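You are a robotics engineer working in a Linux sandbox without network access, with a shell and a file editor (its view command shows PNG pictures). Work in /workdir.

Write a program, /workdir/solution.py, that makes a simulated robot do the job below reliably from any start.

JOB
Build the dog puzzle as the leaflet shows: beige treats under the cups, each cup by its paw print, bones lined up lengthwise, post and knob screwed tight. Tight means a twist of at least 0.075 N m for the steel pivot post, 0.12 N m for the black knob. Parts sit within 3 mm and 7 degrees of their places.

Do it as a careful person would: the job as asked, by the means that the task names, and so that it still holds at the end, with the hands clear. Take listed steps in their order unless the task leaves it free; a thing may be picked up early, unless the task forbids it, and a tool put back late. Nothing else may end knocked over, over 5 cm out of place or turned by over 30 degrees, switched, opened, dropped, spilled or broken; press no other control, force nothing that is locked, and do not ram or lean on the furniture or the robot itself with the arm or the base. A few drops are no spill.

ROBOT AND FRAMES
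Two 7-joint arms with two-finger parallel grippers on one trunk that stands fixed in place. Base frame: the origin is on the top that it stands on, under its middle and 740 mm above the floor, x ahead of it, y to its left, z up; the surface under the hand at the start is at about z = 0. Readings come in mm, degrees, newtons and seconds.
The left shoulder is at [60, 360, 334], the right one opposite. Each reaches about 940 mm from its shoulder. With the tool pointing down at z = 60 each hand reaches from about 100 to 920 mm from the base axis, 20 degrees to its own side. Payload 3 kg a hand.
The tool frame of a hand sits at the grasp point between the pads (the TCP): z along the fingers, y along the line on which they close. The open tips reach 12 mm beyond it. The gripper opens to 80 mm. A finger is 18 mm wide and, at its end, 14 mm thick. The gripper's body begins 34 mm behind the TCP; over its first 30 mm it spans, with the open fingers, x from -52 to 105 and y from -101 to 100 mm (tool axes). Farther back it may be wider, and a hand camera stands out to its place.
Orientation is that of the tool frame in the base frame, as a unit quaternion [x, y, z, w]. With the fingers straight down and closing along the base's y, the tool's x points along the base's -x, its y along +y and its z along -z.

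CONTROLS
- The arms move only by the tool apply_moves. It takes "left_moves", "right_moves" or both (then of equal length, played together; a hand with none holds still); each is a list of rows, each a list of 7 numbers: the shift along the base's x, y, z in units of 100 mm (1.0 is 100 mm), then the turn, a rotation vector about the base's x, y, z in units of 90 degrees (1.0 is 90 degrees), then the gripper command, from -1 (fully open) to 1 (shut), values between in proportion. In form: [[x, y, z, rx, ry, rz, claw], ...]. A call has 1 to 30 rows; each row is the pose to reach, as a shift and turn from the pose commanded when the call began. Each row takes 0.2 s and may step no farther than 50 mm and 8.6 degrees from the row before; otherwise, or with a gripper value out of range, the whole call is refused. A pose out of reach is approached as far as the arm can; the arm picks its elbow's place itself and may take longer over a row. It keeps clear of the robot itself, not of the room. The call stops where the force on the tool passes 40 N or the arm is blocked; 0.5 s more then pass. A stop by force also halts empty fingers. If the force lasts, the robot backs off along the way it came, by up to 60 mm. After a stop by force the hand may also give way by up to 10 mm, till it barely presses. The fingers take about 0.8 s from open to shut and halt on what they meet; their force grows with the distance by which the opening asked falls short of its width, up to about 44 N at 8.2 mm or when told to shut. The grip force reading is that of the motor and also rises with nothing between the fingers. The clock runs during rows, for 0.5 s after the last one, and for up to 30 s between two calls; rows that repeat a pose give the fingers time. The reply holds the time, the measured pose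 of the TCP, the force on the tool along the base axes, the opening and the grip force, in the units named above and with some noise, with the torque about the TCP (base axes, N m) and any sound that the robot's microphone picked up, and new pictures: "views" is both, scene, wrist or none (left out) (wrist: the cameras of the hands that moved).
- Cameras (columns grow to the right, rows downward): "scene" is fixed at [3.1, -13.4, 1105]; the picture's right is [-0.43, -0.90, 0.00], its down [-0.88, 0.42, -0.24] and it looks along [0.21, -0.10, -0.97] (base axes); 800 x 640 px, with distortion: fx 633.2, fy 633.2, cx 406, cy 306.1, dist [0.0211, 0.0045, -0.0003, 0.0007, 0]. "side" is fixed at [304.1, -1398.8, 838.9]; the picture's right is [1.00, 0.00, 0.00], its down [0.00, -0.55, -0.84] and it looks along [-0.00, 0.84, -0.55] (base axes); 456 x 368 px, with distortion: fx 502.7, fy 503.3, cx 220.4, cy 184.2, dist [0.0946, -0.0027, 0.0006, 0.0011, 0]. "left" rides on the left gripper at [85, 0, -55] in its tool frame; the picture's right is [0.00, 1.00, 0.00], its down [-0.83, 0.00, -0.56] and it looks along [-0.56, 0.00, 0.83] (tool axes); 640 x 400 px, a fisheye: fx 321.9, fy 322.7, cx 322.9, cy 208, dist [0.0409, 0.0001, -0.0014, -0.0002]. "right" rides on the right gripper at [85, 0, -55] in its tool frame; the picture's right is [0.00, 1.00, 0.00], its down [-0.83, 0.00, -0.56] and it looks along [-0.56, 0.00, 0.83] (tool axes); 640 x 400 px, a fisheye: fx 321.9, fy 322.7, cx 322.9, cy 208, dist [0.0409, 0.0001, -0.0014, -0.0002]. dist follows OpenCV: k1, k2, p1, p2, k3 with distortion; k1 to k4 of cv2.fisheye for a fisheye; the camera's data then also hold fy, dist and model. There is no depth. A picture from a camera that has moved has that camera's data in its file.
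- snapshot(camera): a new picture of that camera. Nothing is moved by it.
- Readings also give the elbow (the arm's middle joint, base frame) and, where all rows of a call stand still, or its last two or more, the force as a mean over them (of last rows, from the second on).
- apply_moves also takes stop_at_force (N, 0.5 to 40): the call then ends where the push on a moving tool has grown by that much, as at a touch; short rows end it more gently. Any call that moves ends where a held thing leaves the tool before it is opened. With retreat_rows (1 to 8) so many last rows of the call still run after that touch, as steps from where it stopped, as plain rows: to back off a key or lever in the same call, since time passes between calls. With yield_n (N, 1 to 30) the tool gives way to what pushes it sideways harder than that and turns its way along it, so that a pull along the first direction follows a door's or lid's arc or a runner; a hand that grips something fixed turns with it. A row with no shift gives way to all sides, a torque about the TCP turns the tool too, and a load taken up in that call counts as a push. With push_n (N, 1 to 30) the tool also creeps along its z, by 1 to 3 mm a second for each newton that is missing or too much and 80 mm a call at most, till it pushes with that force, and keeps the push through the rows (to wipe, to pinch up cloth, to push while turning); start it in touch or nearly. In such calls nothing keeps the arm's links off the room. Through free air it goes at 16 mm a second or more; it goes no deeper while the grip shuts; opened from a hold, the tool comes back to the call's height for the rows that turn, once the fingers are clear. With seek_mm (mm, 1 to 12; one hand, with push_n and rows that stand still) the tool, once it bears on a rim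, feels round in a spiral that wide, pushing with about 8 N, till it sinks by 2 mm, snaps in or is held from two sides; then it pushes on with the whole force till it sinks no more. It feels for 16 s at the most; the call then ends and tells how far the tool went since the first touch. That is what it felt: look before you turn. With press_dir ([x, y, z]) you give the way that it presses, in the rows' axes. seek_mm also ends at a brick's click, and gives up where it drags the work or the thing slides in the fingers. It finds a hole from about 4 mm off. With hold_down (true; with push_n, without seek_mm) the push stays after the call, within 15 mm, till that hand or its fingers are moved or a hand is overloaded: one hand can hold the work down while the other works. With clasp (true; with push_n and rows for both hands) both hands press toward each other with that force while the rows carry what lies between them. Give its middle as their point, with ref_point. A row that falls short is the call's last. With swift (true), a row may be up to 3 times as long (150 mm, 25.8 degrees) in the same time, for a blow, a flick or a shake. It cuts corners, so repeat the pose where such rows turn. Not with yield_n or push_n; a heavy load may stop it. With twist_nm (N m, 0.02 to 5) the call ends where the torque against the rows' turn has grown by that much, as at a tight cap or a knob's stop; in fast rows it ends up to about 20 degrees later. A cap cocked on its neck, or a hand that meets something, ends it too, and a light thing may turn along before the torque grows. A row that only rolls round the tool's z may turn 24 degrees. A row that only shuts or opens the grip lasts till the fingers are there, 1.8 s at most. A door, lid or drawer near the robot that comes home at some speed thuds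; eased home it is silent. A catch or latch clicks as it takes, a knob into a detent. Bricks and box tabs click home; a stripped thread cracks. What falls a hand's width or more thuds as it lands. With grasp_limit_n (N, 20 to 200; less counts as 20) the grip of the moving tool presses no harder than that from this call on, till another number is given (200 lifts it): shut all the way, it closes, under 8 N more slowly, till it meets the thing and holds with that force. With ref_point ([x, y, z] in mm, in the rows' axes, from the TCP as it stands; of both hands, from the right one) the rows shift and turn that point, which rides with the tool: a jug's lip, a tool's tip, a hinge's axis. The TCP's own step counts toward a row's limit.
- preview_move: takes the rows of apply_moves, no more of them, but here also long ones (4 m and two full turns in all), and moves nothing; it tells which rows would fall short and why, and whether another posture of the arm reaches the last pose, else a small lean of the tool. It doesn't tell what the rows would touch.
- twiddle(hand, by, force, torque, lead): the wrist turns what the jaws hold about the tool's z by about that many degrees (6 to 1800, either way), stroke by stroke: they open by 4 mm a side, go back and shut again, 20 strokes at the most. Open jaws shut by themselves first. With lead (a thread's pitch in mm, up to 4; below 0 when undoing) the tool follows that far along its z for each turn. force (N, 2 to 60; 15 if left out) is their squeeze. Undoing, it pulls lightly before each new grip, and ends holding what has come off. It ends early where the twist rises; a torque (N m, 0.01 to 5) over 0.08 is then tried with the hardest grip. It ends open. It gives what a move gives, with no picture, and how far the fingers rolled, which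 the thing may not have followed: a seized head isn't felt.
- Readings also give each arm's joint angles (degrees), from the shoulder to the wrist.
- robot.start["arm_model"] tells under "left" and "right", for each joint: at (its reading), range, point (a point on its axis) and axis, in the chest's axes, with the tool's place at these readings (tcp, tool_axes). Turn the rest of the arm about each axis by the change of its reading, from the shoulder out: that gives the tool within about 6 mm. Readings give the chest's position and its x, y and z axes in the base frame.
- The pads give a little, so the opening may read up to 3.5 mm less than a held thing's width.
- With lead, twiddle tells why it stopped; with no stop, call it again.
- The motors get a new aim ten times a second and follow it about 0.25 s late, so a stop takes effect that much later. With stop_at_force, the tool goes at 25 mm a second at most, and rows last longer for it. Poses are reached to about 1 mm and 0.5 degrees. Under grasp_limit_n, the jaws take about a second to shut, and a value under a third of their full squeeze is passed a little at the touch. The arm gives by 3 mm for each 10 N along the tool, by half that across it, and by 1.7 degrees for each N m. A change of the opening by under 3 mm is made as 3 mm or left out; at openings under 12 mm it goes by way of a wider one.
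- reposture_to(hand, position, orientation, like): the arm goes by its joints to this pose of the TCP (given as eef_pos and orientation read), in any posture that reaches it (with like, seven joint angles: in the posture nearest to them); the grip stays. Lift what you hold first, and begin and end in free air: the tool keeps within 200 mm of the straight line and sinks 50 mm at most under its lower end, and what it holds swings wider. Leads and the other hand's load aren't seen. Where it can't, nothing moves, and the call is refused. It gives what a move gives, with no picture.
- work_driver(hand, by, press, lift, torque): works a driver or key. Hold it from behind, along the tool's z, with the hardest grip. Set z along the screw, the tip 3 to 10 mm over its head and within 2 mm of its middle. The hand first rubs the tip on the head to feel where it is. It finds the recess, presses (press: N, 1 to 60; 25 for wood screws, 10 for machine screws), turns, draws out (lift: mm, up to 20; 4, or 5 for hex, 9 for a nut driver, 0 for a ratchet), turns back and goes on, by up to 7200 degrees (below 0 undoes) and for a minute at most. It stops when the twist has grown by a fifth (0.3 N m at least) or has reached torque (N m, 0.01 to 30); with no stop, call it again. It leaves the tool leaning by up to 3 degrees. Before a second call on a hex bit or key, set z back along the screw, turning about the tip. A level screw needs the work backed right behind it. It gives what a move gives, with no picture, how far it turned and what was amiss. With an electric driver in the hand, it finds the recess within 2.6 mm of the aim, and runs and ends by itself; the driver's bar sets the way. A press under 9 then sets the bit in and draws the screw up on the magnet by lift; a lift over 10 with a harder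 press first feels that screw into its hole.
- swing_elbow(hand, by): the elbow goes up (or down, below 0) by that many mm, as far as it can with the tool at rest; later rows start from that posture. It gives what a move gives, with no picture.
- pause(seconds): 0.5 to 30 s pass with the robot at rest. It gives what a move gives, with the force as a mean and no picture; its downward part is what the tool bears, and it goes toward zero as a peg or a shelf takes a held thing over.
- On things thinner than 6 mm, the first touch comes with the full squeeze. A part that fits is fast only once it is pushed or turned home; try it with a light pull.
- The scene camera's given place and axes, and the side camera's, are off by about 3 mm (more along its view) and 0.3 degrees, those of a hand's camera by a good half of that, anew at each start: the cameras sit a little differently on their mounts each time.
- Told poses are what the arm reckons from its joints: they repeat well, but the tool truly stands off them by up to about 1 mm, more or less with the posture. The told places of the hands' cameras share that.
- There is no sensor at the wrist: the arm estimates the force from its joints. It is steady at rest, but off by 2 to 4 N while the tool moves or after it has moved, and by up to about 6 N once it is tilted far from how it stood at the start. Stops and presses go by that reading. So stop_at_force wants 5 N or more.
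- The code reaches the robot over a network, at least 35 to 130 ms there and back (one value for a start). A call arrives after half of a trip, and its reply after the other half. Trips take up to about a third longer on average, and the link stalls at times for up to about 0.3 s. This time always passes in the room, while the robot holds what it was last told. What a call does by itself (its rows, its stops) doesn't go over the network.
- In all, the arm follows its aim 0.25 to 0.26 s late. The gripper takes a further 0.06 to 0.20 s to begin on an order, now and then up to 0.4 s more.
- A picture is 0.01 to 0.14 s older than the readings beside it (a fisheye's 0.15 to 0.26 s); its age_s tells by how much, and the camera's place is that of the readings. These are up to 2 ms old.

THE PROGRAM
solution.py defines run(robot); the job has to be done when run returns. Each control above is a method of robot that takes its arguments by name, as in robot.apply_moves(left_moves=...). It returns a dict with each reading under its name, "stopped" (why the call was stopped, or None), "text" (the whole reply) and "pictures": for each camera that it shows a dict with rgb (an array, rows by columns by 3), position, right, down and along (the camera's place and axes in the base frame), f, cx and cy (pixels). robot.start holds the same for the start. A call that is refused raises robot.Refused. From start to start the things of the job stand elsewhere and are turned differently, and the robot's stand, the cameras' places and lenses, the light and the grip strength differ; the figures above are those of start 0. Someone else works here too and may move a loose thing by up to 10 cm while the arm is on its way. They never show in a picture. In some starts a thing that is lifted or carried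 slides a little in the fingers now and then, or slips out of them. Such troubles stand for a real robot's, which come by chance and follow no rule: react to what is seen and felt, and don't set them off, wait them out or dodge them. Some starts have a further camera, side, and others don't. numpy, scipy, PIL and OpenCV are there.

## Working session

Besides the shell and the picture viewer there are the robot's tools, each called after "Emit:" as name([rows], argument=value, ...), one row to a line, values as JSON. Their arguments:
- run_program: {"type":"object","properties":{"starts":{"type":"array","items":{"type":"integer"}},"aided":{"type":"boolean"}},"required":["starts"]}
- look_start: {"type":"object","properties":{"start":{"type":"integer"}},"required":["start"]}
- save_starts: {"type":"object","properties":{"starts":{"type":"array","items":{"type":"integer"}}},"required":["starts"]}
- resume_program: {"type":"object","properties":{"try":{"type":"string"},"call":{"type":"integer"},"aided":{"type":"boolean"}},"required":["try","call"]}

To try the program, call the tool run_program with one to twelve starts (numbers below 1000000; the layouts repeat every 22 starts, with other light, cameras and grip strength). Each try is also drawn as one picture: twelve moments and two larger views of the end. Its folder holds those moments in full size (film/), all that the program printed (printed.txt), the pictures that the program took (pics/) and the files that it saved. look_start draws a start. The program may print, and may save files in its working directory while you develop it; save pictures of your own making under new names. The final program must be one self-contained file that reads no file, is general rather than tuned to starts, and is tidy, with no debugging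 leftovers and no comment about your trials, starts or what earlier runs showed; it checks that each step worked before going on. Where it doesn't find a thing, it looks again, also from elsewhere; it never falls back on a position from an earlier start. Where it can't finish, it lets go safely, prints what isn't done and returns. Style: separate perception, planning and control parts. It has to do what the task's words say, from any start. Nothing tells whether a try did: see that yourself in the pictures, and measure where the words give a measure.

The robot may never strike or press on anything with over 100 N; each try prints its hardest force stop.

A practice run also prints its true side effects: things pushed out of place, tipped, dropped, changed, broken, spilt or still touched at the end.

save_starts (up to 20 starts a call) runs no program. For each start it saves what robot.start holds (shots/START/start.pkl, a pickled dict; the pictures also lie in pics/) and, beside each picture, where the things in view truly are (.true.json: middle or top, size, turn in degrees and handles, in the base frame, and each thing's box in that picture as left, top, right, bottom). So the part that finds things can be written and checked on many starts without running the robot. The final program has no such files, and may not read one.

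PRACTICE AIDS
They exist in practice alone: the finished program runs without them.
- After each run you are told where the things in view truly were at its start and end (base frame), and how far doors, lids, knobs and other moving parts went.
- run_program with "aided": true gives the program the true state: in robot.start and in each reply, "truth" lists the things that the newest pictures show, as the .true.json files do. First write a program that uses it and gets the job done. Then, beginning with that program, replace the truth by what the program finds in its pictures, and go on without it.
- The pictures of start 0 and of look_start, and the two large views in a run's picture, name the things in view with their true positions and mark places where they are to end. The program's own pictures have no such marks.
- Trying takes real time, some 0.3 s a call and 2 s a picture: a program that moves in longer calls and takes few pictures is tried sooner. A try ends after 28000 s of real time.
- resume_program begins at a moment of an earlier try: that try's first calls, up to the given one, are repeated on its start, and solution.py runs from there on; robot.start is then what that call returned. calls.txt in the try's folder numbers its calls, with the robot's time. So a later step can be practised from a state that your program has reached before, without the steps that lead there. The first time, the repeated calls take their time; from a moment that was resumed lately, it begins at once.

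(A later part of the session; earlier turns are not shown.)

```bash
cd /workdir && cat src/a_parts.py && cat src/b_see.py
```

```text
"""Build the dog puzzle of the leaflet with a two-armed robot.

The file has five parts: geometry and the catalogue of parts, perception,
planning, control, and the job itself.  Lengths are in mm, angles in degrees,
and a pose is a 4 x 4 matrix in the robot's base frame.
"""
import contextlib
import copy
import itertools
import re
from dataclasses import dataclass

import cv2
import numpy as np
from scipy.spatial.transform import Rotation

# =============================================================================
# Geometry and the catalogue of parts
# =============================================================================

UP = np.array([0.0, 0.0, 1.0])


def frame(place=(0, 0, 0), turn=(0, 0, 0)):
    """The pose with this origin and this rotation vector."""
    pose = np.eye(4)
    pose[:3, :3] = Rotation.from_rotvec(np.asarray(turn, float), degrees=True).as_matrix()
    pose[:3, 3] = place
    return pose


def upright(place, yaw=0.0):
    return frame(place, (0, 0, yaw))


def shifted(pose, by):
    """The pose moved along the base's axes."""
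    return frame(by) @ pose


def carry(pose, points):
    """Points given in the axes of a pose, in the axes that the pose is given in."""
    return np.asarray(points, float) @ pose[:3, :3].T + pose[:3, 3]


def raised(pose, by):
    return shifted(pose, by * UP)


def inverse(pose):
    return np.linalg.inv(pose)


def origin(pose):
    return pose[..., :3, 3]


def yaw_of(pose):
    return np.degrees(np.arctan2(pose[1, 0], pose[0, 0]))


def tilt_of(pose):
    return np.degrees(np.arccos(np.clip(pose[2, 2], -1, 1)))


def motion(pose, other):
    """The shift and the rotation vector, in the base's axes, that lead from one pose to the other."""
    return origin(other) - origin(pose), Rotation.from_matrix(other[:3, :3] @ pose[:3, :3].T).as_rotvec(degrees=True)


def between(pose, other, share):
    shift, turn = motion(pose, other)
    return frame(origin(pose) + share * shift, share * turn) @ frame(-origin(pose)) @ pose


def stepped(start, poses, step, turn):
    """The way from the start through the poses, in steps of at most this many mm and degrees."""
    way = []
    for pose in poses:
        shift, twist = motion(start, pose)
        count = int(np.ceil(max(length(shift) / step, length(twist) / turn, 0.1)))
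        way += [between(start, pose, (k + 1) / count) for k in range(count)]
        start = pose
    return way


def wrapped(angle, period=360.0):
    return (angle + period / 2) % period - period / 2


def length(vectors):
    return np.linalg.norm(vectors, axis=-1)


def unit(vectors):
    return vectors / (length(vectors)[..., None] + 1e-12)


def apart(pose, other):
    """The level distance between two poses."""
    return length(origin(pose)[..., :2] - origin(other)[..., :2])


def lattice(*axes):
    """All combinations of the values on these axes, one to a row."""
    return np.stack(np.meshgrid(*axes, indexing="ij"), -1).reshape(-1, len(axes)).astype(float)


def oval(middle, half_x, half_y, count):
    angle = np.linspace(0, 2 * np.pi, count, endpoint=False)
    return np.add(middle, np.stack([half_x * np.cos(angle), half_y * np.sin(angle)], 1))


def circle(radius, count=32, middle=(0, 0)):
    return oval(middle, radius, radius, count)


def mirrored(quarter, spacing):
    """The closed outline of which this is the quarter from +x round to +y, evenly sampled."""
    half = np.vstack([quarter, np.multiply(quarter, (-1, 1))[::-1]])
    loop = np.vstack([half, -half, half[:1]])
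    run = np.r_[0, np.cumsum(length(np.diff(loop, axis=0)))]
    at = np.linspace(0, run[-1], int(run[-1] / spacing), endpoint=False)
    return np.stack([np.interp(at, run, loop[:, 0]), np.interp(at, run, loop[:, 1])], 1)


def lifted(loop, z):
    return np.c_[loop, np.full(len(loop), float(z))]


def traced(loop, z):
    """The points of a level loop, with its direction at each of them."""
    return np.c_[lifted(loop, z), lifted(unit(np.roll(loop, -1, 0) - np.roll(loop, 1, 0)), 0)]


class Shape:
    """A solid that stands on its origin.  It knows its outline from above and its visible edges."""

    def __init__(self, outline, height, holes, period):
        self.outline, self.height, self.period = outline, height, period
        self.radius = length(outline).max()
        step = max(3.0, self.radius / 9)
        axis = np.arange(-np.ceil(self.radius / step), np.ceil(self.radius / step) + 1) * step
        cells = lattice(axis, axis)
        depth = self.depth(cells)
        for middle, radius in holes:
            depth = np.minimum(depth, length(cells - middle) - radius)
        outward = traced(outline, 0)[:, [4, 3]] * (1, -1)
        self.face = cells[depth > 1]
        self.halo = np.vstack([outline + gap * outward for gap in (4, 7)])[::1 + len(outline) // 50]

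    def depth(self, points):
        """How far inside the outline these points lie; below 0 outside."""
        loop = self.outline.astype(np.float32)
        return np.array([cv2.pointPolygonTest(loop, (float(x), float(y)), True) for x, y in points[:, :2]])


class Turned(Shape):
    """A solid of revolution: (radius, z) from its foot up, and the bore in its top."""

    def __init__(self, profile, bore=0.0):
        self.profile = np.array(profile, float)
        radii, heights = self.profile.T
        super().__init__(circle(radii.max()), heights[-1], [((0, 0), bore)] if bore else [], 0)
        self.bore, self.level = bore, heights[radii == radii.max()].mean()
        self.rims = np.vstack([traced(circle(r, 40), z) for r, z in self.profile]
                              + ([traced(circle(bore, 24), self.height)] if bore else []))
        levels = np.union1d(heights, np.arange(0, self.height, 8.0))
        self.skin = np.vstack([lifted(circle(self.radius_at(z), 16), z) for z in levels])
        self.rings = np.array([lifted(circle(r, 24), z) for r, z in self.profile])

    def radius_at(self, z):
        return np.interp(z, self.profile[:, 1], self.profile[:, 0], left=0, right=0)

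    def edges(self, eye):
        """Points and directions of the rims and flanks that show from this place."""
        lines = [self.rims]
        bearing, distance = np.arctan2(eye[1], eye[0]), length(eye[:2]) + 1e-6
        for (r0, z0), (r1, z1) in zip(self.profile[:-1], self.profile[1:]):
            graze = (r0 + (r1 - r0) / (z1 - z0) * (eye[2] - z0)) / distance
            if abs(graze) < 1:
                count = max(2, int((z1 - z0) / 3))
                share = (np.arange(count)[:, None] + 0.5) / count
                for angle in (bearing - np.arccos(graze), bearing + np.arccos(graze)):
                    low, high = (np.array([r * np.cos(angle), r * np.sin(angle), z]) for r, z in ((r0, z0), (r1, z1)))
                    lines.append(np.c_[low + share * (high - low), np.tile(unit(high - low), (count, 1))])
        lines = np.vstack(lines)
        sight = lines[:, None, :3] + unit(eye - lines[:, :3])[:, None] * np.arange(0.5, 50, 0.8)[:, None]
        return lines[~(length(sight[..., :2]) < self.radius_at(sight[..., 2]) - 0.15).any(1)]


class Slab(Shape):
    """A flat part: a quarter of its outline, its thickness, and the holes and prints on its top."""

    def __init__(self, quarter, height, holes=(), prints=(), period=180):
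        super().__init__(mirrored(quarter, max(3.0, np.max(quarter) / 24)), height, holes, period)
        self.level = height
        self.foot = traced(self.outline, 0)
        self.rings = np.array([lifted(self.outline, z) for z in (0, height)])
        loops = [self.outline, *(circle(radius, 32, middle) for middle, radius in holes), *prints]
        self.top = np.vstack([traced(loop, height) for loop in loops])
        cells = lattice(*(np.arange(-size // 10, size // 10 + 1) * 10 for size in self.outline.max(0)))
        self.skin = np.vstack([lifted(self.outline[::2], z) for z in (0, height / 2)]
                              + [lifted(self.outline, height), lifted(cells[self.depth(cells) > 3], height)])

    def edges(self, eye):
        outward = self.foot[:, [4, 3]] * (1, -1)
        facing = (unit(eye - self.foot[:, :3])[:, :2] * outward).sum(1) > 0.2
        return np.vstack([self.top, self.foot[facing][::3]])


@dataclass(frozen=True)
class Tint:
    """The ranges of a surface's hue, saturation and brightness; the last is counted from the table's."""
    hue: tuple
    saturation: tuple
    light: tuple = (-3, 3)


@dataclass(frozen=True, eq=False)
class Kind:
    """A sort of part: its looks, how many there are, and how it is held."""
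    name: str
    shape: Shape
    tint: Tint
    count: int = 1
    grip_width: float = 0.0     # between the pads
    tip_height: float = 0.0     # of the finger tips over the part's foot
    grip_force: float = 200.0


BOARD_TOP = 30.0
WELLS = lattice((-122, 122), (-42, 42))
PAWS = lattice((-78, 78), (-58, 58))
PAW_PAD = np.array([0, -5.2])
PAW_TOES = ((-10.2, 2.2), (-3.8, 7.5), (3.8, 7.5), (10.2, 2.2))
PAW_PRINTS = ([oval(paw + PAW_PAD, 6.9, 5.7, 16) for paw in PAWS]
              + [oval(paw + toe, 2.6, 3.6, 8) for paw in PAWS for toe in PAW_TOES])
POCKETS = np.array([(-51.0, 0.0), (51.0, 0.0)])

BOARD_QUARTER = [(162, 0), *(circle(14, 24, (148, 68))[:7]), (0, 82)]
BOARD_HOLES = [((0, 0), 4.0), *((well, 25.5) for well in WELLS)]
BONE_QUARTER = [(72.5, 0), (75, 12), (75.5, 19), (74, 23), (70, 26), (62, 28.5), (52, 29), (20, 17), (0, 17)]
BONE_BORE = ((0, 0), 6.5)
LOBE, LOBE_WIDTH = 57.0, 55.0       # where a bone is widest

BARE_BOARD = Slab(BOARD_QUARTER, BOARD_TOP, BOARD_HOLES)
PRINTED_BOARD = Slab(BOARD_QUARTER, BOARD_TOP, BOARD_HOLES, PAW_PRINTS)
TREAT = Turned([(10.9, 0), (12.4, 1.7), (12.4, 12.3), (10.2, 14.5)])
CUP = Turned([(25, 0), (25, 15.8), (22, 24.2), (11, 31.7), (11, 48), (8, 51.3)])
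TREAT_BONE = Slab(BONE_QUARTER, 20, [BONE_BORE, *((pocket, 16.0) for pocket in POCKETS)])

WOOD = Tint((57, 77), (0.15, 0.7), (-0.7, 1.5))
BOARD = Kind("board", BARE_BOARD, WOOD)
BLOCK = Kind("post's block", Slab([(25, 0), (25, 25), (0, 25)], 34.5, period=90), WOOD)
POST = Kind("post", Turned([(4, 0), (4, 11.9), (6, 13.6), (6, 98.2), (4, 99.8), (4, 108.3)]), WOOD, 1, 12, 72)
BEIGE = Kind("beige treat", TREAT, Tint((62, 81), (0.25, 0.8), (-0.45, 1.5)), 4, 25, 4, 20)
BROWN = Kind("brown treat", TREAT, Tint((34, 57), (0.25, 0.72), (-1.7, -0.1)), 4, 25, 4, 20)
CUPS = (Kind("red cup", CUP, Tint((23, 41), (0.64, 2.5)), 1, 22, 33),
        Kind("yellow cup", CUP, Tint((73, 90), (0.64, 2.5)), 1, 22, 33),
        Kind("green cup", CUP, Tint((120, 160), (0.28, 1.5)), 1, 22, 33),
        Kind("blue cup", CUP, Tint((232, 256), (0.5, 2.0)), 1, 22, 33))
SPACER = Kind("spacer", Turned([(16, 0), (16, 14)], 6.3), Tint((0, 360), (0, 0.13), (-0.4, 1.5)), 1, 32, 3)
COLLAR = Kind("collar", Turned([(12, 0), (12, 14)], 6.3), Tint((62, 92), (0.33, 1.6), (-2.2, 2)), 1, 24, 3)
KNOB = Kind("knob", Turned([(16.6, 0), (16.6, 21.3), (11.7, 29)]), Tint((0, 360), (0, 0.19), (-2.5, -0.25)), 1, 33, 4)
ORANGE = Kind("orange bone", TREAT_BONE, Tint((50, 68), (0.42, 1.3), (-0.5, 1.5)), 1, 34, 5)
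TEAL = Kind("teal bone", TREAT_BONE, Tint((195, 220), (0.2, 1.3), (-0.7, 1.5)), 1, 34, 8)
WHITE = Kind("white bone", Slab(BONE_QUARTER, 14, [BONE_BORE]), Tint((0, 360), (0, 0.16), (0.3, 2.0)), 1, 34, 3)
LOOSE_KINDS = (ORANGE, TEAL, WHITE, BLOCK, *CUPS, BEIGE, BROWN, SPACER, COLLAR, KNOB)

POST_IN_BLOCK = 6.2     # the height of its lower end
POST_TOP = 126.5        # when it is screwed in
THREAD_PITCH = 1.25


@dataclass(eq=False)
class Part:
    """One part, where it was last seen, and how convincingly."""
    kind: Kind
    pose: np.ndarray
    score: float = 1.0

    @property
    def skin(self):
        return carry(self.pose, self.kind.shape.skin)


# =============================================================================
# Perception
# =============================================================================

TABLE_CHROMA = np.array([-0.13, -0.22])     # of the blue table in white light
TABLE_AREA = np.array([(-40.0, -800.0), (740.0, 800.0)])
OPPONENT = np.array([[1 / 3, 1 / 3, 1 / 3], [0.707, -0.707, 0], [0.408, 0.408, -0.816]], np.float32).T
NO_MOUNT_ERROR = np.zeros(6)
FAR = 3000.0


def sample(image, pixels):
    """The image's values at these (column, row) places; 0 outside it."""
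    flat = np.asarray(pixels, np.float32).reshape(-1, 2)
    rows = -(-len(flat) // 1024)
    grid = np.resize(flat, (max(rows, 1), 1024, 2))
    values = cv2.remap(image, grid, None, cv2.INTER_LINEAR)
    return values.reshape(-1, *image.shape[2:])[:len(flat)].reshape(*np.shape(pixels)[:-1], *image.shape[2:])


def within(values, limits, softness):
    """1 inside the limits, falling softly to 0 outside them."""
    return np.clip(np.minimum(values - limits[0], limits[1] - values) / softness + 0.5, 0, 1)


class View:
    """One picture: its lens, its colours, and how far each pixel sees before a known thing is in the way."""

    def __init__(self, picture, mount=NO_MOUNT_ERROR, cast=None):
        self.told = np.eye(4)
        self.told[:3, :3] = Rotation.from_matrix(
            np.array([picture["right"], picture["down"], picture["along"]]).T).as_matrix()
        self.told[:3, 3] = picture["position"]
        self.remount(mount)
        self.focal = np.array([picture["f"], picture.get("fy", picture["f"])])
        self.middle = np.array([picture["cx"], picture["cy"]])
        self.bend = np.asarray(picture.get("dist", np.zeros(5)), float)
        self.fisheye = picture.get("model") == "fisheye"
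        rgb = np.asarray(picture["rgb"], np.float32)
        self.sharp = cv2.GaussianBlur(rgb, (0, 0), 0.7) @ OPPONENT
        self.logs = np.log(cv2.GaussianBlur(rgb, (0, 0), 1.0) + 6) @ OPPONENT
        self.grain = np.median(self.contrast(self.sharp[::4, 2:], self.sharp[::4, :-2]))
        self.clear = np.zeros(rgb.shape[:2], np.float32)
        self.clear[3:-3, 3:-3] = FAR
        self.cast = cast
        self._colours = None

    def remount(self, mount):
        """Correct the camera's told place by a shift and a turn in its own axes."""
        self.mount = np.array(mount, float)
        self.pose = self.told @ frame(mount[:3], mount[3:])
        self.eye = origin(self.pose)

    def project(self, points):
        local = (points - self.eye) @ self.pose[:3, :3]
        radial = length(local[..., :2]) + 1e-9
        if self.fisheye:
            angle = np.arctan2(radial, local[..., 2])
            spread = angle * np.polyval([*self.bend[::-1], 1], angle ** 2)
        else:
            slope = radial / np.maximum(local[..., 2], 1)
            spread = slope * np.polyval([self.bend[1], self.bend[0], 1], np.minimum(slope ** 2, 2))
        return local[..., :2] * (spread / radial)[..., None] * self.focal + self.middle

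    def scale(self, points):
        """Pixels to a millimetre at these points."""
        return self.focal[0] / length(points - self.eye)

    def screen(self, outline, distance):
        mask = cv2.fillConvexPoly(np.zeros(self.clear.shape, np.uint8), cv2.convexHull(np.rint(outline).astype(np.int32)), 1)
< truncated lines 358-442 >
... lines[:, :3]))
        return lines[shown], shown.mean()


@dataclass
class Fit:
    pose: np.ndarray
    support: float      # the share of the edges in view that the picture bears out
    shown: float        # the share of the edges that is in view


def placed_lines(pose, lines):
    return np.c_[carry(pose, lines[:, :3]), lines[:, 3:] @ pose[:3, :3].T]


def align(views, shape, guess, slack, reaches=(3, 2, 1, 1), mount_slack=NO_MOUNT_ERROR):
    """Move a shape till its edges lie on those in the pictures.

    The slack says how far off the guess may be, along and about the shape's own
    axes.  With a mount slack, the views' common mounting error is solved for too.
    """
    sigma = np.r_[slack, mount_slack].astype(float)
    loose = np.flatnonzero(sigma)
    state, mounts = np.zeros(12), [view.mount for view in views]

    def settle(values):
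        if np.any(mount_slack):
            for view, mount in zip(views, mounts):
                view.remount(mount + values[6:])
        return guess @ frame(values[:3], values[3:6])

    def misses(values):
        pose = settle(values)
        return np.concatenate([((view.project(carry(pose, points)) - found) * normals).sum(1)
                               for view, points, found, normals in matches])

    for reach in reaches:
        pose, matches, trust = settle(state), [], []
        for view in views:
            lines, _ = view.visible_edges(shape, pose)
            if len(lines) > 5:
                found, normals, _, strength = view.find_edges(placed_lines(pose, lines), reach)
                matches.append((view, lines[:, :3], found, normals))
                trust.append(np.clip((strength - 1.5) / 6, 0, 1))
        if not matches:
            return Fit(guess, 0.0, 0.0)
        for _ in range(4):
            miss = misses(state)
            slopes = np.stack([(misses(state + 0.01 * np.eye(12)[k]) - miss) / 0.01 for k in loose], 1)
            weights = np.concatenate(trust) / (1 + (miss / max(0.6, 0.3 * reach)) ** 2)
            normal = slopes.T @ (slopes * weights[:, None]) + np.diag(sigma[loose] ** -2)
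            state[loose] -= np.linalg.solve(normal, slopes.T @ (weights * miss) + state[loose] / sigma[loose] ** 2)
    return check_fit(views, shape, settle(state))


def check_fit(views, shape, pose):
    """How well the pictures bear out a shape at this pose."""
    agreeing, shares = [np.zeros(0)], []
    for view in views:
        lines, share = view.visible_edges(shape, pose)
        shares.append(share)
        if len(lines) > 5:
            lines = placed_lines(pose, lines)
            _, _, offsets, strength = view.find_edges(lines, 1)
            agreeing.append((strength > 3) & (abs(offsets) < np.maximum(1.0, 0.6 * view.scale(lines[:, :3]))))
    agreeing = np.concatenate(agreeing)
    return Fit(pose, agreeing.sum() / max(len(agreeing), 12), float(np.mean(shares)))


def spot(view, like, kind, area, foot, most):
    """Poses in the area at which a patch of the kind's colour has the kind's outline, the best first."""
    shape = kind.shape
    cell = 1.5 if shape.radius < 40 else 3.0
    area = area + np.array([[-1], [1]]) * (shape.radius + 10)
    like, seen = view.plan(like, area, foot + shape.level, cell)
    stride = int(np.ceil(shape.radius / 12 / cell))
    seeds = np.argwhere(cv2.GaussianBlur(like, (0, 0), 8 / cell)[::stride, ::stride] > 0.15) * stride * cell + area[0]
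    layers = np.dstack([like, seen.astype(np.float32)])

    def merits(guesses):
        turn = np.exp(1j * np.radians(guesses[:, 2:]))
        means = []
        for points in (shape.face, shape.halo):
            spots = turn * (points @ (1, 1j)) + ((guesses[:, :2] - area[0]) @ (1, 1j))[:, None]
            means.append(sample(layers, np.stack([spots.imag, spots.real], -1) / cell).mean(1).T)
        (face, face_seen), (halo, halo_seen) = means
        return face / np.maximum(face_seen, 0.75) - (halo + 0.3 * (1 - halo_seen))

    if not len(seeds):
        return []
    yaws = np.arange(0, shape.period, 10) if shape.period else [0]
    guesses = np.vstack([lifted(seeds, yaw) for yaw in yaws])
    scores = np.concatenate([merits(chunk) for chunk in np.array_split(guesses, 1 + len(guesses) // 2000)])
    nudges = lattice((-1, 0, 1), (-1, 0, 1), (-1, 0, 1) if shape.period else (0,))
    found = []
    while len(found) < most and scores.max() > 0.2:
        best = guesses[scores.argmax()]
        for step in (3, 3, 2, 1, 1):
            trials = best + step * nudges
            best = trials[merits(trials).argmax()]
        found.append(Part(kind, upright((best[0], best[1], foot), best[2]), merits(best[None])[0]))
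        scores[scores.argmax()] = 0
        scores[length(guesses[:, :2] - best[:2]) < 1.5 * shape.radius] = 0
    return found


def match_silhouette(view, like, shape, pose, reach):
    """Slide a convex part over its support till its silhouette covers the like pixels best.  Returns the merit and the pose."""
    rings = view.project(carry(pose, shape.rings))
    middle = carry(pose, shape.height / 2 * UP)
    rim, span = (int(np.clip(size * view.scale(middle), 2, 50)) for size in (5, reach))
    corner = np.floor(rings.min((0, 1))).astype(int) - rim - 2
    size = np.minimum(np.ptp(rings, axis=(0, 1)).astype(int), 400) + 2 * rim + 6
    face = np.zeros(size[::-1], np.uint8)
    for piece in zip(rings, rings[1:]):
        cv2.fillConvexPoly(face, cv2.convexHull(np.rint(8 * (np.vstack(piece) - corner)).astype(np.int32)), 1, shift=3)
    halo = (cv2.distanceTransform(1 - face, cv2.DIST_L2, 3) <= rim + 1) - cv2.dilate(face, np.ones((3, 3)))
    pixels = lattice(*(np.arange(-span, count + span) for count in size[::-1]))[:, ::-1] + corner
    seen = sample(view.clear, pixels) > length(middle - view.eye)
    layers = [layer.reshape(size[::-1] + 2 * span).astype(np.float32) for layer in (sample(like, pixels) * seen, seen)]
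    (inside, inside_seen), (outside, outside_seen) = (
        [cv2.matchTemplate(layer, (mask / mask.sum()).astype(np.float32), cv2.TM_CCORR) for layer in layers] for mask in (face, halo))
    _, merit, _, best = cv2.minMaxLoc(inside / np.maximum(inside_seen, 0.75) - outside - 0.3 * (1 - outside_seen))
    slopes = view.project(middle + np.eye(3)[:2]) - view.project(middle)
    return merit, shifted(pose, (*np.linalg.solve(slopes.T, np.subtract(best, span)), 0))


def hollow(view, part):
    """Whether the middle of a round part's top is clearly darker than the ring round it."""
    middle, ring = (sample(view.logs, view.project(carry(part.pose, lifted(circle(radius), part.kind.shape.height))))
                    for radius in (2.5, 8.7))
    return ring[:, 0].mean() - middle[:, 0].mean() > 0.3


def sight(view, kind, area=TABLE_AREA, foot=0.0):
    """The parts of a kind in this view, found by their colour and borne out by their edges."""
    shape, parts = kind.shape, []
    slack = (5, 5, 2, 0.3, 0.3, 5) if kind is BOARD else (5, 5, 0, 0, 0, 5 if shape.period else 0)
    like = view.likeness(kind.tint).astype(np.float32)
    for part in spot(view, like, kind, area, foot, kind.count + 1):
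        for reach in (45, 15) if kind is BOARD else (10,) if shape.radius < 40 else ():
            part.score, part.pose = match_silhouette(view, like, shape, part.pose, reach)
        fit = align([view], shape, part.pose, slack, (12, 8, 5, 3, 1) if kind is BOARD else (3, 2, 1))
        part = Part(kind, upright((*origin(fit.pose)[:2], foot), yaw_of(fit.pose)), part.score * fit.support)
        if part.score > 0.25 and (shape.period or kind in CUPS or hollow(view, part) == bool(shape.bore)):
            parts.append(part)
    return sorted(parts, key=lambda part: -part.score)


def around(pose, reach):
    return origin(pose)[:2] + np.array([[-reach], [reach]])


def overlap(part, other):
    """Whether two sightings claim the same place."""
    return any(a.kind.shape.depth(carry(inverse(a.pose), origin(b.pose))[None])[0] > -5
               for a, b in ((part, other), (other, part)))


def measure_held(view, shape, tool, hold):
    """Where a part is between the fingers.  It may have slid down since it was taken, or swung about the pads."""
    slack = (0.6, 0.3, 2.5, 0.3, 1.0, 0.5 if shape.period else 0)
    fit = align([view], shape, tool @ hold, slack)
    guesses = [tool @ hold @ frame(-6 * UP), *(tool @ frame(turn=(0, swing, 0)) @ hold for swing in (-13, -6, 6, 13))]
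    others = [align([view], shape, guess, np.multiply(slack, 1.5)) for guess in guesses if fit.support < 0.5]
    return max([fit, *others], key=lambda other: other.support + 0.15 * (other is fit))


def measure_base(view, shape, pose):
    """Where the board, or a bone on it, is now.  It may have been pushed or turned a little."""
    slack = (3, 3, 1, 0.2, 0.2, 1.5)
    fit = align([view], shape, pose, slack, (5, 3, 2, 1, 1))
    guesses = [upright((0, 0, 0), turn) for turn in (-14, -6, 6, 14)] + [frame(shift) for shift in lifted(circle(8, 6), 0)]
    others = [align([view], shape, pose @ guess, slack, (5, 3, 2, 1, 1)) for guess in guesses if fit.support < 0.65]
    return max([fit, *others], key=lambda other: other.support + 0.08 * (other is fit))


def calibrate(views, board):
    """Solve for a hand camera's mounting error from views of the board at several turns of the wrist."""
    slack, mount_slack = (5, 5, 0.3, 0.3, 0.3, 3), (2, 2, 3, 0.3, 0.3, 0.3)
    pose = align(views, BARE_BOARD, board, slack, (8, 5, 3), mount_slack).pose
    pose = max((pose, pose @ upright((0, 0, 0), 180)), key=lambda pose: check_fit(views, PRINTED_BOARD, pose).support)
    return align(views, PRINTED_BOARD, pose, slack, (2, 1, 1), mount_slack)


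def read_paws(views, board):
    """The cups in the order of the wells, as the colours of the paw prints beside the wells tell."""
    gaps = np.zeros((len(PAWS), len(CUPS)))
    for view, (k, paw) in itertools.product(views, enumerate(PAWS)):
        pad = carry(board, lifted(circle(2.5, 8, paw + PAW_PAD), BOARD_TOP))
        if view.shows(pad).all():
            hue = np.median(sample(view.colours[0].astype(np.float32), view.project(pad)))
            gaps[k] += [abs(wrapped(hue - np.mean(cup.tint.hue))) for cup in CUPS]
    order = min(itertools.permutations(range(len(CUPS))), key=lambda order: gaps[range(len(PAWS)), order].sum())
    return [CUPS[k] for k in order]


def find_surroundings(views, board):
    """The table's left edge, and points on the leaflet, which leans back from where the table is lost from sight."""
    cell, area = 5.0, np.array([(150.0, -950.0), (780.0, 950.0)])
    xs, ys = (np.arange(low, high, cell) for low, high in area.T)
    table, seen = np.max([view.plan(view.colours[3], area, 0, cell) for view in views], 0)
    bare = (table > 0.5) | (seen == 0) & (xs > 450)[:, None]
    bare = cv2.morphologyEx(bare.astype(np.uint8), cv2.MORPH_OPEN, np.ones((4, 4)))
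    corners = (carry(board, lifted(BARE_BOARD.outline, 0))[:, :2] - area[0]) / cell
    cv2.fillConvexPoly(bare, np.rint(corners[:, ::-1]).astype(np.int32), 1)
    bare = cv2.morphologyEx(bare, cv2.MORPH_CLOSE, np.ones((21, 21))) > 0
    across = np.flatnonzero(bare[xs < 450].mean(0) > 0.5)
    bare[xs < 450] = True
    foot = np.array([(xs[np.argmin(bare[:, k])] - cell, ys[k]) for k in across[::2] if not bare[xs < 680, k].all()])
    lean = np.tan(np.radians(28))
    leaflet = [lifted(foot.reshape(-1, 2) + (z * lean, 0), z) for z in np.arange(0, 275, 15)]
    return ys[across[-1]], np.vstack(leaflet)


class World:
    """What is known of the table: the board, the loose parts, the fitted parts and the things round them."""

    def __init__(self, board, left_edge, leaflet):
        self.board = Part(BOARD, board)
        self.left_edge, self.leaflet = left_edge, leaflet
        self.loose, self.fitted = [], []
        self.post_in_block = True

    def move(self, part, pose):
        """Note where a part of the puzzle is now.  The board takes the fitted parts along; the others can only turn."""
        if part is self.board:
            change = upright((*origin(pose)[:2], 0), yaw_of(pose)) @ inverse(part.pose)
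            for other in (part, *self.fitted):
                other.pose = change @ other.pose
        else:
            part.pose = upright(origin(part.pose), yaw_of(pose))

    def standing_posts(self):
        return [Part(POST, raised(part.pose, POST_IN_BLOCK))
                for part in self.loose if part.kind is BLOCK and self.post_in_block]

    def parts(self):
        return [self.board, *self.fitted, *self.loose, *self.standing_posts()]

    def built(self, kind):
        return next(part for part in (self.board, *self.fitted) if part.kind is kind)

    def best(self, kind):
        """The most convincing loose parts of a kind, as many as there can be."""
        if kind is POST:
            return [Part(POST, raised(block.pose, POST_IN_BLOCK)) for block in self.best(BLOCK)]
        left = kind.count - sum(part.kind is kind for part in self.fitted)
        return sorted((part for part in self.loose if part.kind is kind), key=lambda part: -part.score)[:left]

    def forget(self, part):
        self.loose = [other for other in self.loose if other is not part]

    def take(self, part):
        self.forget(part)
        self.post_in_block &= part.kind is not POST

    def put_back(self, part):
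        if part.kind is POST:
            self.post_in_block = True
        else:
            self.loose.append(part)

    def look_for(self, view, expected):
        """The part that a close view shows for an expected one, or None."""
        for part in self.loose:
            part.score /= 2 if apart(part.pose, expected.pose) < 1 else 1
        self.observe(view, around(expected.pose, 130))
        return min(self.best(expected.kind), key=lambda part: apart(part.pose, expected.pose), default=None)

    def observe(self, view, area=TABLE_AREA):
        """Bring the loose parts in an area up to date with a view."""
        table = view.colours[3]
        view = view.without([self.leaflet, self.board.skin, *(part.skin for part in self.fitted)])
        seen = []
        for part in sorted((part for kind in LOOSE_KINDS for part in sight(view, kind, area)), key=lambda p: -p.score):
            behind_leaflet = length(self.leaflet[:, :2] - origin(part.pose)[:2]).min(initial=FAR) < 12
            if not behind_leaflet and not any(overlap(part, other) for other in seen):
                seen.append(part)
        for old in list(self.loose):
            face = carry(old.pose, lifted(old.kind.shape.face, old.kind.shape.level))
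            rivals = [new for new in seen if overlap(old, new)]
            gone = view.shows(face).mean() > 0.7 and sample(table, view.project(face)).mean() > 0.6
            if gone or any(new.score > (0.6 if new.kind is old.kind else 0.9) * old.score for new in rivals):
                self.forget(old)
            else:
                seen = [new for new in seen if new not in rivals]
        self.loose += seen
```

```bash
cd /workdir && sed -n 68,160p src/b_see.py
```

```text
    def screen(self, outline, distance):
        mask = cv2.fillConvexPoly(np.zeros(self.clear.shape, np.uint8), cv2.convexHull(np.rint(outline).astype(np.int32)), 1)
        np.minimum(self.clear, distance, out=self.clear, where=mask > 0)

    def cover(self, points):
        """Rule out what lies behind the solid that these points span."""
        ahead = points[(points - self.eye) @ self.pose[:3, 2] > 1]
        if len(ahead) > 2:
            self.screen(self.project(ahead), length(ahead - self.eye).min() - 15)

    def cover_balls(self, middles, radii):
        for middle, radius in zip(middles, radii):
            if (middle - self.eye) @ self.pose[:3, 2] > radius:
                self.screen(circle(1.1 * radius * self.scale(middle) + 2, 16, self.project(middle)),
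                            length(middle - self.eye) - radius)

    def without(self, solids):
        """This view with what lies behind these solids ruled out."""
        view = copy.copy(self)
        view.clear = self.clear.copy()
        for points in solids:
            view.cover(points)
        return view

    def shows(self, points):
        return sample(self.clear, np.rint(self.project(points))) > length(points - self.eye)

    @staticmethod
    def contrast(one, other):
        return length((one - other) * (1, 1.3, 1.3)) / ((one[..., 0] + other[..., 0]) / 2 + 20)

    def find_cast(self):
        """The camera's colour cast, told from the table, which fills most of a view from high up."""
        spots = lifted(lattice(np.arange(150, 500, 8), np.arange(-400, 400, 8)), 0)
        chroma = sample(self.logs, self.project(spots[self.shows(spots)]))[:, 1:]
        bluish = chroma[chroma[:, 1] < np.percentile(chroma[:, 1], 60)]
        return np.median(bluish, 0) - TABLE_CHROMA

    @property
    def colours(self):
        """Hue, saturation and brightness over that of the table near by, and how like the table each pixel is."""
        if self._colours is None:
            if self.cast is None:
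                self.cast = self.find_cast()
            chroma = (self.logs[..., 1:] - self.cast).astype(np.float32)
            table = within(length(chroma - TABLE_CHROMA), (-1, 0.14), 0.06).astype(np.float32) * (self.clear == FAR)
            small = cv2.resize(np.dstack([table * self.logs[..., 0], table]), None, fx=0.25, fy=0.25,
                               interpolation=cv2.INTER_AREA)
            sums = (cv2.GaussianBlur(small, (0, 0), 6) + 0.02 * cv2.GaussianBlur(small, (0, 0), 25)
                    + 1e-4 * small.mean((0, 1)) + 1e-8 * np.float32([self.logs[..., 0].mean() - 0.3, 1]))
            ground = cv2.resize(sums[..., 0] / sums[..., 1], table.shape[::-1])
            hue = np.degrees(np.arctan2(chroma[..., 1], chroma[..., 0])) % 360
            self._colours = hue, length(chroma), self.logs[..., 0] - ground, table
        return self._colours

    def likeness(self, tint):
        """For each pixel, how well it agrees with a tint, from 0 to 1."""
        hue, saturation, light, _ = self.colours
        like = within(saturation, (tint.saturation[0] or -1, tint.saturation[1]), 0.08) * within(light, tint.light, 0.25)
        return like * within(hue, tint.hue, 8) if tint.hue != (0, 360) else like

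    def plan(self, image, area, z, cell):
        """The image laid out on a level plane (x down the rows), and where that plane is in sight."""
        xs, ys = (np.arange(low, high, cell) for low, high in area.T)
        points = lifted(lattice(xs, ys), z).reshape(len(xs), len(ys), 3)
        seen = self.shows(points)
        return sample(image.astype(np.float32), self.project(points)) * seen, seen

    def find_edges(self, lines, reach):
        """Look across each line element for the nearest strong edge: its pixel, normal, offset and strength."""
        pixels = self.project(lines[:, :3])
        normals = unit(self.project(lines[:, :3] + 0.1 * lines[:, 3:]) - pixels)[:, ::-1] * (1, -1)
        span = np.ceil(np.clip(reach * np.median(self.scale(lines[:, :3])), 2, 24))
        steps = np.arange(-span - 1.5, span + 1.6, 0.5)
        strip = sample(self.sharp, pixels[:, None] + steps[:, None] * normals[:, None])
        slope, steps = self.contrast(strip[:, 4:], strip[:, :-4]), steps[2:-2]
        peaks = (slope[:, 1:-1] >= slope[:, :-2]) & (slope[:, 1:-1] >= slope[:, 2:])
        merit = slope[:, 1:-1] * peaks * np.exp(-0.5 * (steps[1:-1] / span) ** 2)
        best = merit.argmax(1) + 1
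        before, peak, after = (slope[np.arange(len(lines)), best + k] for k in (-1, 0, 1))
        offsets = steps[best] + np.clip(0.25 * (before - after) / np.minimum(before - 2 * peak + after, -1e-9), -1, 1)
        return pixels + offsets[:, None] * normals, normals, offsets, merit.max(1) / max(self.grain, 0.012)

    def visible_edges(self, shape, pose):
        """The edges of a shape that this view can show, in the shape's own axes, and their share of all."""
        lines = shape.edges(carry(inverse(pose), self.eye))
        shown = self.shows(carry(pose, lines[:, :3]))
        return lines[shown], shown.mean()


@dataclass
class Fit:
```

```bash
cd /workdir && cat src/c_kin.py src/e_control.py
```

```text
# =============================================================================
# Planning
# =============================================================================


def tool_poses(places, yaws, pitches):
    """Tool poses, in bulk.  At pitch 0 the fingers point down; above 0 the hand leans to its camera's side."""
    places = np.atleast_2d(places)
    angles = np.stack(np.broadcast_arrays(yaws, 180 - np.asarray(pitches), places[:, 0])[:2], 1)
    poses = np.tile(np.eye(4), (len(angles), 1, 1))
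    poses[:, :3, :3] = Rotation.from_euler("ZY", angles, degrees=True).as_matrix()
    poses[:, :3, 3] = places
    return poses


def tool_pose(place, yaw=0.0, pitch=0.0):
    return tool_poses(place, yaw, pitch)[0]


def heading(tools):
    return np.degrees(np.arctan2(-tools[..., 0, 1], tools[..., 1, 1]))


def pitch_of(tool):
    return np.degrees(np.arctan2(-tool[2, 0], -tool[2, 2]))


def tip_drop(pitch):
    """How far the finger tips reach below the TCP."""
    return 12 * np.cos(np.radians(pitch)) + 9 * abs(np.sin(np.radians(pitch)))


def hand_boxes(opening):
    """The hand as boxes in tool axes, each (low, high); y counts to both sides.  The first two are the fingers."""
    half = opening / 2
    return np.array([[(-10, half, -10), (10, half + 14, 12)],
                     [(-11, half, -38), (11, half + 27, -10)],
                     [(-23, -70, -105), (23, 70, -37)],         # the body
                     [(-19, -102, -105), (19, 102, -37)],
                     [(-52, -21, -110), (-20, 21, -49)],        # the box on its back
                     [(65, -22, -90), (105, 22, -43)],          # the camera
                     [(20, -12, -110), (70, 12, -80)],          # its bracket
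                     [(-48, -48, -200), (48, 48, -105)]], float)


def corners(box):
    return lattice(*box.T)


def box_gaps(points, boxes):
    """How far points in tool axes lie outside each of these boxes of the hand; below 0 inside."""
    boxes, points = boxes.astype(np.float32), points.astype(np.float32)
    points[:, 1] = abs(points[:, 1])
    beyond = abs(points[:, None] - boxes.mean(1)) - (boxes[:, 1] - boxes[:, 0]) / 2
    return length(np.maximum(beyond, 0)) + np.minimum(beyond.max(-1), 0)


def stand_balls(shoulders):
    """The camera pole, which leans back, and the arms' bases as balls: their middles and radii."""
    pole = [(-0.2 * max(z - 60, 0), 0, z, 52 if z < 50 else 26) for z in range(10, 900, 30)]
    bracket = [(x, 0, 90, 24) for x in (-45, 20, 45)]
    bases = [(x, y, z, 72 if z < 150 else 60) for x, y, _ in shoulders for z in range(30, 280, 40)]
    balls = np.array(pole + bracket + bases, float)
    return balls[:, :3], balls[:, 3]


OVERHANG = 102.0        # the radius of an arm's base above its foot


def robot_stand(shoulders):
    """Points round the robot's fixed parts, with the margin that the robot itself keeps from its arms' bases."""
    solids = [lifted(circle(52), z) for z in (0, 22, 45)]
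    solids += [lifted(circle(28, 16, (-0.2 * (z - 60), 0)), z) for z in range(60, 500, 20)]
    solids.append(lattice(np.arange(-70, 67, 17), (-24, -8, 8, 24), (75, 90, 105)))
    for x, y, _ in shoulders:
        solids += [lifted(circle(np.interp(z, (25, 40, 145, 170), (94, OVERHANG, OVERHANG, 80)), 72, (x, y)), z) for z in range(0, 280, 10)]
        solids.append(lattice(np.arange(-154, -20, 14.5), (-104, 104), (0, 20, 40, 60)) + (x, y, 0))
    return np.vstack(solids)


ELBOW_UP = (0, 10, 0, 120, 0, 50, 0)
CRAMPED = np.array([(0, 31, 35, 120, -17, 50, 0), (0, 52, 70, 120, -35, 50, 0),         # the elbow swung aside
                    (0, 75, 67, 162, -90, 110, 0),                                      # and folded
                    (0, 25, 20, 158, 140, -10, 0), (0, 25, -20, 158, 140, -10, 0)])     # the wrist turned over
BRANCHES = np.vstack([ELBOW_UP, CRAMPED, CRAMPED * (1, 1, -1, 1, -1, 1, 1)])


class Kinematics:
    """One arm's joints, from the robot's own model.  All methods take many postures at once."""

    UPPER_ARM, LOWER_ARM = slice(0, 8), slice(8, 22)     # among the balls

    def __init__(self, start, side):
        model = start["arm_model"][side]
        chest = frame(start["chest position"])
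        chest[:3, :3] = np.array(start["chest axes"]).T
        self.at = np.array(model["at"], float)
        self.low, self.high = np.array(model["range"], float).T
        self.points = carry(chest, model["point"])
        self.axes = unit(np.array(model["axis"]) @ chest[:3, :3].T)
        self.tool = frame(start[side + "_eef_pos"], Rotation.from_quat(start[side + "_orientation"]).as_rotvec(degrees=True))
        self.shoulder = self.points[0]
        self.cross = np.cross(np.eye(3)[None], self.axes[:, None])

    def chain(self, joints):
        """The tool's poses, and the points and axes of the joints."""
        angles = np.radians(joints - self.at)[..., None, None]
        turns = np.eye(3) + np.sin(angles) * self.cross + (1 - np.cos(angles)) * (self.cross @ self.cross)
        turn, shift = np.tile(np.eye(3), (len(joints), 1, 1)), np.zeros((len(joints), 3))
        points, axes = np.zeros((2, len(joints), 7, 3))
        for k in range(7):
            points[:, k], axes[:, k] = turn @ self.points[k] + shift, turn @ self.axes[k]
            turn = turn @ turns[:, k]
            shift = points[:, k] - turn @ self.points[k]
        links = np.tile(np.eye(4), (len(joints), 1, 1))
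        links[:, :3, :3], links[:, :3, 3] = turn, shift
        return links @ self.tool, points, axes

    def errors(self, joints, goals):
        """What the tool lacks of its goals (in m and rad), and how the joints act on that."""
        tools, points, axes = self.chain(joints)
        turn = Rotation.from_matrix(goals[:, :3, :3] @ tools[:, :3, :3].transpose(0, 2, 1)).as_rotvec()
        slopes = np.concatenate([np.cross(axes, origin(tools)[:, None] - points) / 1000, axes], 2)
        return np.c_[(origin(goals) - origin(tools)) / 1000, turn], slopes.transpose(0, 2, 1)

    def solve(self, goals, like=ELBOW_UP):
        """The postures that reach these poses with the elbow and the wrist lying as in the given ones."""
        def bearing(points):
            return np.degrees(np.arctan2(*(points - self.shoulder)[:, 1::-1].T))

        joints = np.zeros((len(goals), 7)) + like
        wrists = origin(goals) - 200 * goals[:, :3, 2]
        joints[:, 0] = wrapped(bearing(wrists) - bearing(self.chain(joints)[1][:, 6])) * self.axes[0, 2]
        tools, _, axes = self.chain(joints)
        joints[:, 6] += wrapped(heading(goals) - heading(tools)) * np.sign(axes[:, 6, 2])
        joints = self.follow(joints, goals, 16, held=[2])
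        middle = (self.low[6] + self.high[6]) / 2
        joints[:, 6] = middle + wrapped(joints[:, 6] - middle)
        return joints

    def follow(self, joints, goals, rounds=8, held=()):
        """The postures that reach the goals from these with the least motion, as the robot's rows do."""
        for _ in range(rounds):
            error, slopes = self.errors(joints, goals)
            slopes[:, :, held] = 0
            back = slopes.transpose(0, 2, 1)
            step = np.degrees(back @ np.linalg.solve(slopes @ back + 1e-5 * np.eye(6), error[..., None]))[..., 0]
            joints = joints + step / np.maximum(abs(step).max(1, keepdims=True) / 25, 1)
        return joints

    def leeway(self, joints, goals):
        """Degrees to the nearest joint limit or singular posture; -inf where the posture misses its goal."""
        low = np.maximum(self.low, [-180, -180, -180, 34, -180, -180, -360])      # the elbow is straight at 27
        room = np.minimum(np.minimum(joints - low, self.high - joints).min(-1), length(joints[..., [1, 5]]) / 1.5)
        return np.where(length(self.errors(joints, goals)[0]) < 2e-3, room, -np.inf)

    def balls(self, joints):
        """The middles of balls that enclose the arm and its hand, for each posture, and the balls' radii."""
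        tools, points, axes = self.chain(np.atleast_2d(joints))
        shoulder, upper, elbow, wrist, flange = (points[:, k] for k in (0, 2, 3, 4, 6))
        across, along, tcp = tools[:, :3, 1], tools[:, :3, 2], origin(tools)
        bulge = -np.sign(self.shoulder[1]) * axes[:, 5]
        forearm = wrist - 380 * axes[:, 4] * np.sign(((wrist - elbow) * axes[:, 4]).sum(1, keepdims=True))
        links = [(shoulder - 75 * axes[:, 1], shoulder + 75 * axes[:, 1], 3, 59),
                 (shoulder + (upper - shoulder) / 4, upper, 5, 62),
                 (elbow - 56 * axes[:, 3], elbow + 56 * axes[:, 3], 3, 60),
                 (forearm, wrist, 6, 62),
                 (0.6 * wrist + 0.4 * forearm + 60 * bulge, wrist + 80 * bulge, 3, 50),
                 (flange - 140 * along, flange - 20 * along, 3, 56),
                 (tcp - 70 * along - 68 * across, tcp - 70 * along + 68 * across, 4, 40),
                 (tcp - 64 * along + 85 * tools[:, :3, 0], tcp - 20 * along, 2, 36)]
        middles = np.concatenate([np.linspace(a, b, count, axis=1) for a, b, count, _ in links], 1)
        return middles, np.concatenate([[radius] * count for _, _, count, radius in links])
# =============================================================================
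# Control
# =============================================================================


class Setback(Exception):
    """A step didn't work; it may be tried again."""


class Declined(Setback):
    """The robot refused a call; nothing has moved."""


class Dropped(Setback):
    """The part left the fingers."""


class Displaced(Setback):
    """The puzzle isn't where it was."""


def slipped(stopped):
    return "left the tool" in (stopped or "")


class Body:
    """The robot as a whole: its last readings, its two arms, and the calls that move them."""

    def __init__(self, robot):
        self.robot, self.readings = robot, robot.start
        self.arms = [Arm(self, side) for side in ("left", "right")]

    def call(self, control, **arguments):
        try:
            self.readings = getattr(self.robot, control)(**arguments)
        except self.robot.Refused as refusal:
            raise Declined(f"{control} was refused: {refusal}") from refusal
        return self.readings

    def play(self, ways, look=False, **guards):
        """Run the arms through these poses, a row to each.  Returns why that was stopped, or None."""
        count = max(map(len, ways.values()))
        ways = {arm: way + way[-1:] * (count - len(way) + 2 * look) for arm, way in ways.items()}
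        while True:
            size = min(arm.rows_in_reach(way) for arm, way in ways.items())
            final = size == len(next(iter(ways.values())))
            moves = {arm.side + "_moves": arm.rows(way[:size]) for arm, way in ways.items()}
            stopped = self.call("apply_moves", **moves, **guards, views="wrist" if look and final else "none")["stopped"]
            short = [arm for arm, way in ways.items() if not arm.arrived(way[size - 1], stopped or "push_n" in guards)]
            if slipped(stopped):
                raise Dropped("the part slipped out of the fingers")
            if short and not stopped and "push_n" not in guards:
                stopped = "the arm fell short"
            if stopped or final:
                return stopped
            ways = {arm: way[size:] for arm, way in ways.items()}

    def view(self, picture, mount=NO_MOUNT_ERROR, cast=None, riding=None):
        """A picture as a view, with the robot itself ruled out."""
        view = View(picture, mount, cast)
        view.cover_balls(*stand_balls([arm.kinematics.shoulder for arm in self.arms]))
        for arm in self.arms:
            (middles,), radii = arm.kinematics.balls(arm.joints)
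            links = Kinematics.UPPER_ARM if arm is riding else slice(None)
            view.cover_balls(middles[links], radii[links])
            boxes = hand_boxes(arm.width)
            slices = [np.array([(-23, y, -50), (23, y + 34, -36)]) for y in np.arange(-102, 102, 34)]
            boxes = [*boxes[:2], *(boxes[:2] * (1, -1, 1)), *(slices if arm is riding else boxes[2:])]
            for box in boxes:
                view.cover(carry(arm.pose, corners(box)))
        return view


class Arm:
    """One arm with its hand and its camera."""

    def __init__(self, body, side):
        self.body, self.side = body, side
        self.kinematics = Kinematics(body.readings, side)
        self.parked_posture = self.kinematics.solve(PARKED[side][None])[0]
        self.aim = self.pose
        self.opening = FULL_OPENING
        self.mount, self.cast = NO_MOUNT_ERROR, None

    def reading(self, name):
        return self.body.readings[f"{self.side}_{name}"]

    @property
    def pose(self):
        return frame(self.reading("eef_pos"), Rotation.from_quat(self.reading("orientation")).as_rotvec(degrees=True))

    @property
    def joints(self):
        return np.array(self.reading("joint angles"), float)

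    @property
    def width(self):
        return self.reading("gripper_width")

    @property
    def parked(self):
        return length(origin(self.aim) - origin(PARKED[self.side])) < 30

    def rows(self, way):
        claw = 1 - 2 * self.opening / FULL_OPENING
        return [np.r_[shift / 100, turn / 90, claw].tolist() for shift, turn in (motion(self.aim, pose) for pose in way)]

    def rows_in_reach(self, way):
        """How many of these poses fit into one call."""
        turns = [length(motion(self.aim, pose)[1]) for pose in way[:30]]
        return next((k for k, turn in enumerate(turns) if turn > 165), len(turns))

    def arrived(self, aim, interrupted):
        """Keep track of the commanded pose, which the rows count from, and tell whether the tool got there."""
        there = max(map(length, motion(aim, self.pose))) < 4
        self.aim = between(aim, self.pose, 0.4) if there and not interrupted else self.pose
        return there

    def way(self, poses, step=45.0):
        """The rows for a path, which rests for one row at each sharp corner."""
        way, before = [], self.aim
        for pose, after in zip(poses, [*poses[1:], poses[-1]]):
            way += stepped(before, [pose], step, 8.0)
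            come, go = origin(pose) - origin(before), origin(after) - origin(pose)
            if min(length(come), length(go)) > 3 and unit(come) @ unit(go) < 0.5:
                way.append(pose)
            before = pose
        return way

    def go(self, *poses, step=45.0, look=False):
        """Move through free air; with look, return the view from there."""
        stopped = self.body.play({self: self.way(poses, step)}, look)
        if stopped:
            raise Setback(f"the {self.side} arm was stopped: {stopped}")
        return self.last_view() if look else None

    def feel(self, *poses, step=2.5, force=6.0, look=False):
        """Move slowly and stop at a touch.  Returns whether the tool was held up."""
        return bool(self.body.play({self: self.way(poses, step)}, look, stop_at_force=force))

    def seek(self, reach, force):
        """Press down and feel round for a hole."""
        self.body.play({self: [self.aim] * 3}, push_n=force, seek_mm=reach, press_dir=[0, 0, -1])

    def set_fingers(self, opening, force=None):
        self.opening = opening
        self.body.play({self: [self.aim] * 2}, **({"grasp_limit_n": force} if force else {}))

    def last_view(self):
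        view = self.body.view(self.body.readings["pictures"][self.side], self.mount, self.cast, self)
        self.cast = view.cast = view.find_cast() if self.cast is None else self.cast
        return view

    def look(self):
        self.body.play({self: [self.aim]}, look=True)
        return self.last_view()

    def leeway_at(self, pose):
        """The room left to the joints if the tool went straight to this pose."""
        return self.kinematics.leeway(self.kinematics.follow(self.joints[None], pose[None]), pose[None])[0]

    def can_reach(self, pose):
        """Whether the robot's own preview finds the straight way to this pose in reach."""
        return "fall short" not in self.body.robot.preview_move(**{self.side + "_moves": self.rows([pose])})["text"]

    def swing(self, route, goal):
        """Move by the joints through these postures; the last one stands for the goal."""
        legs = [leg for start, end in zip([self.joints, *route], route) for leg in gentle_legs(self.kinematics, start, end)]
        for posture, pose in zip(legs, [*self.kinematics.chain(np.array(legs))[0][:-1], goal]):
            q0, t0 = self.joints, self.body.readings["time_s"]
            stopped = self.body.call("reposture_to", hand=self.side, position=origin(pose).tolist(), like=posture.tolist(),
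                                     orientation=Rotation.from_matrix(pose[:3, :3]).as_quat().tolist())["stopped"]
            if abs(self.joints - posture).max() > 8: note("SWING", self.joints - posture, posture - q0, self.body.readings["time_s"] - t0)
            if not self.arrived(pose, stopped) or stopped:
                raise (Dropped if slipped(stopped) else Setback)(f"the {self.side} arm was stopped: {stopped}")

    def twiddle(self, by, torque):
        """Screw what is between the fingers downward.  Returns whether it came tight, and how far the fingers turned."""
        reply = self.body.call("twiddle", hand=self.side, by=by, force=20, torque=torque, lead=THREAD_PITCH)
        self.aim, self.opening = self.pose, self.width
        return "rose to the torque" in (reply["stopped"] or "") + reply["text"], reply["fingers rolled"]
```

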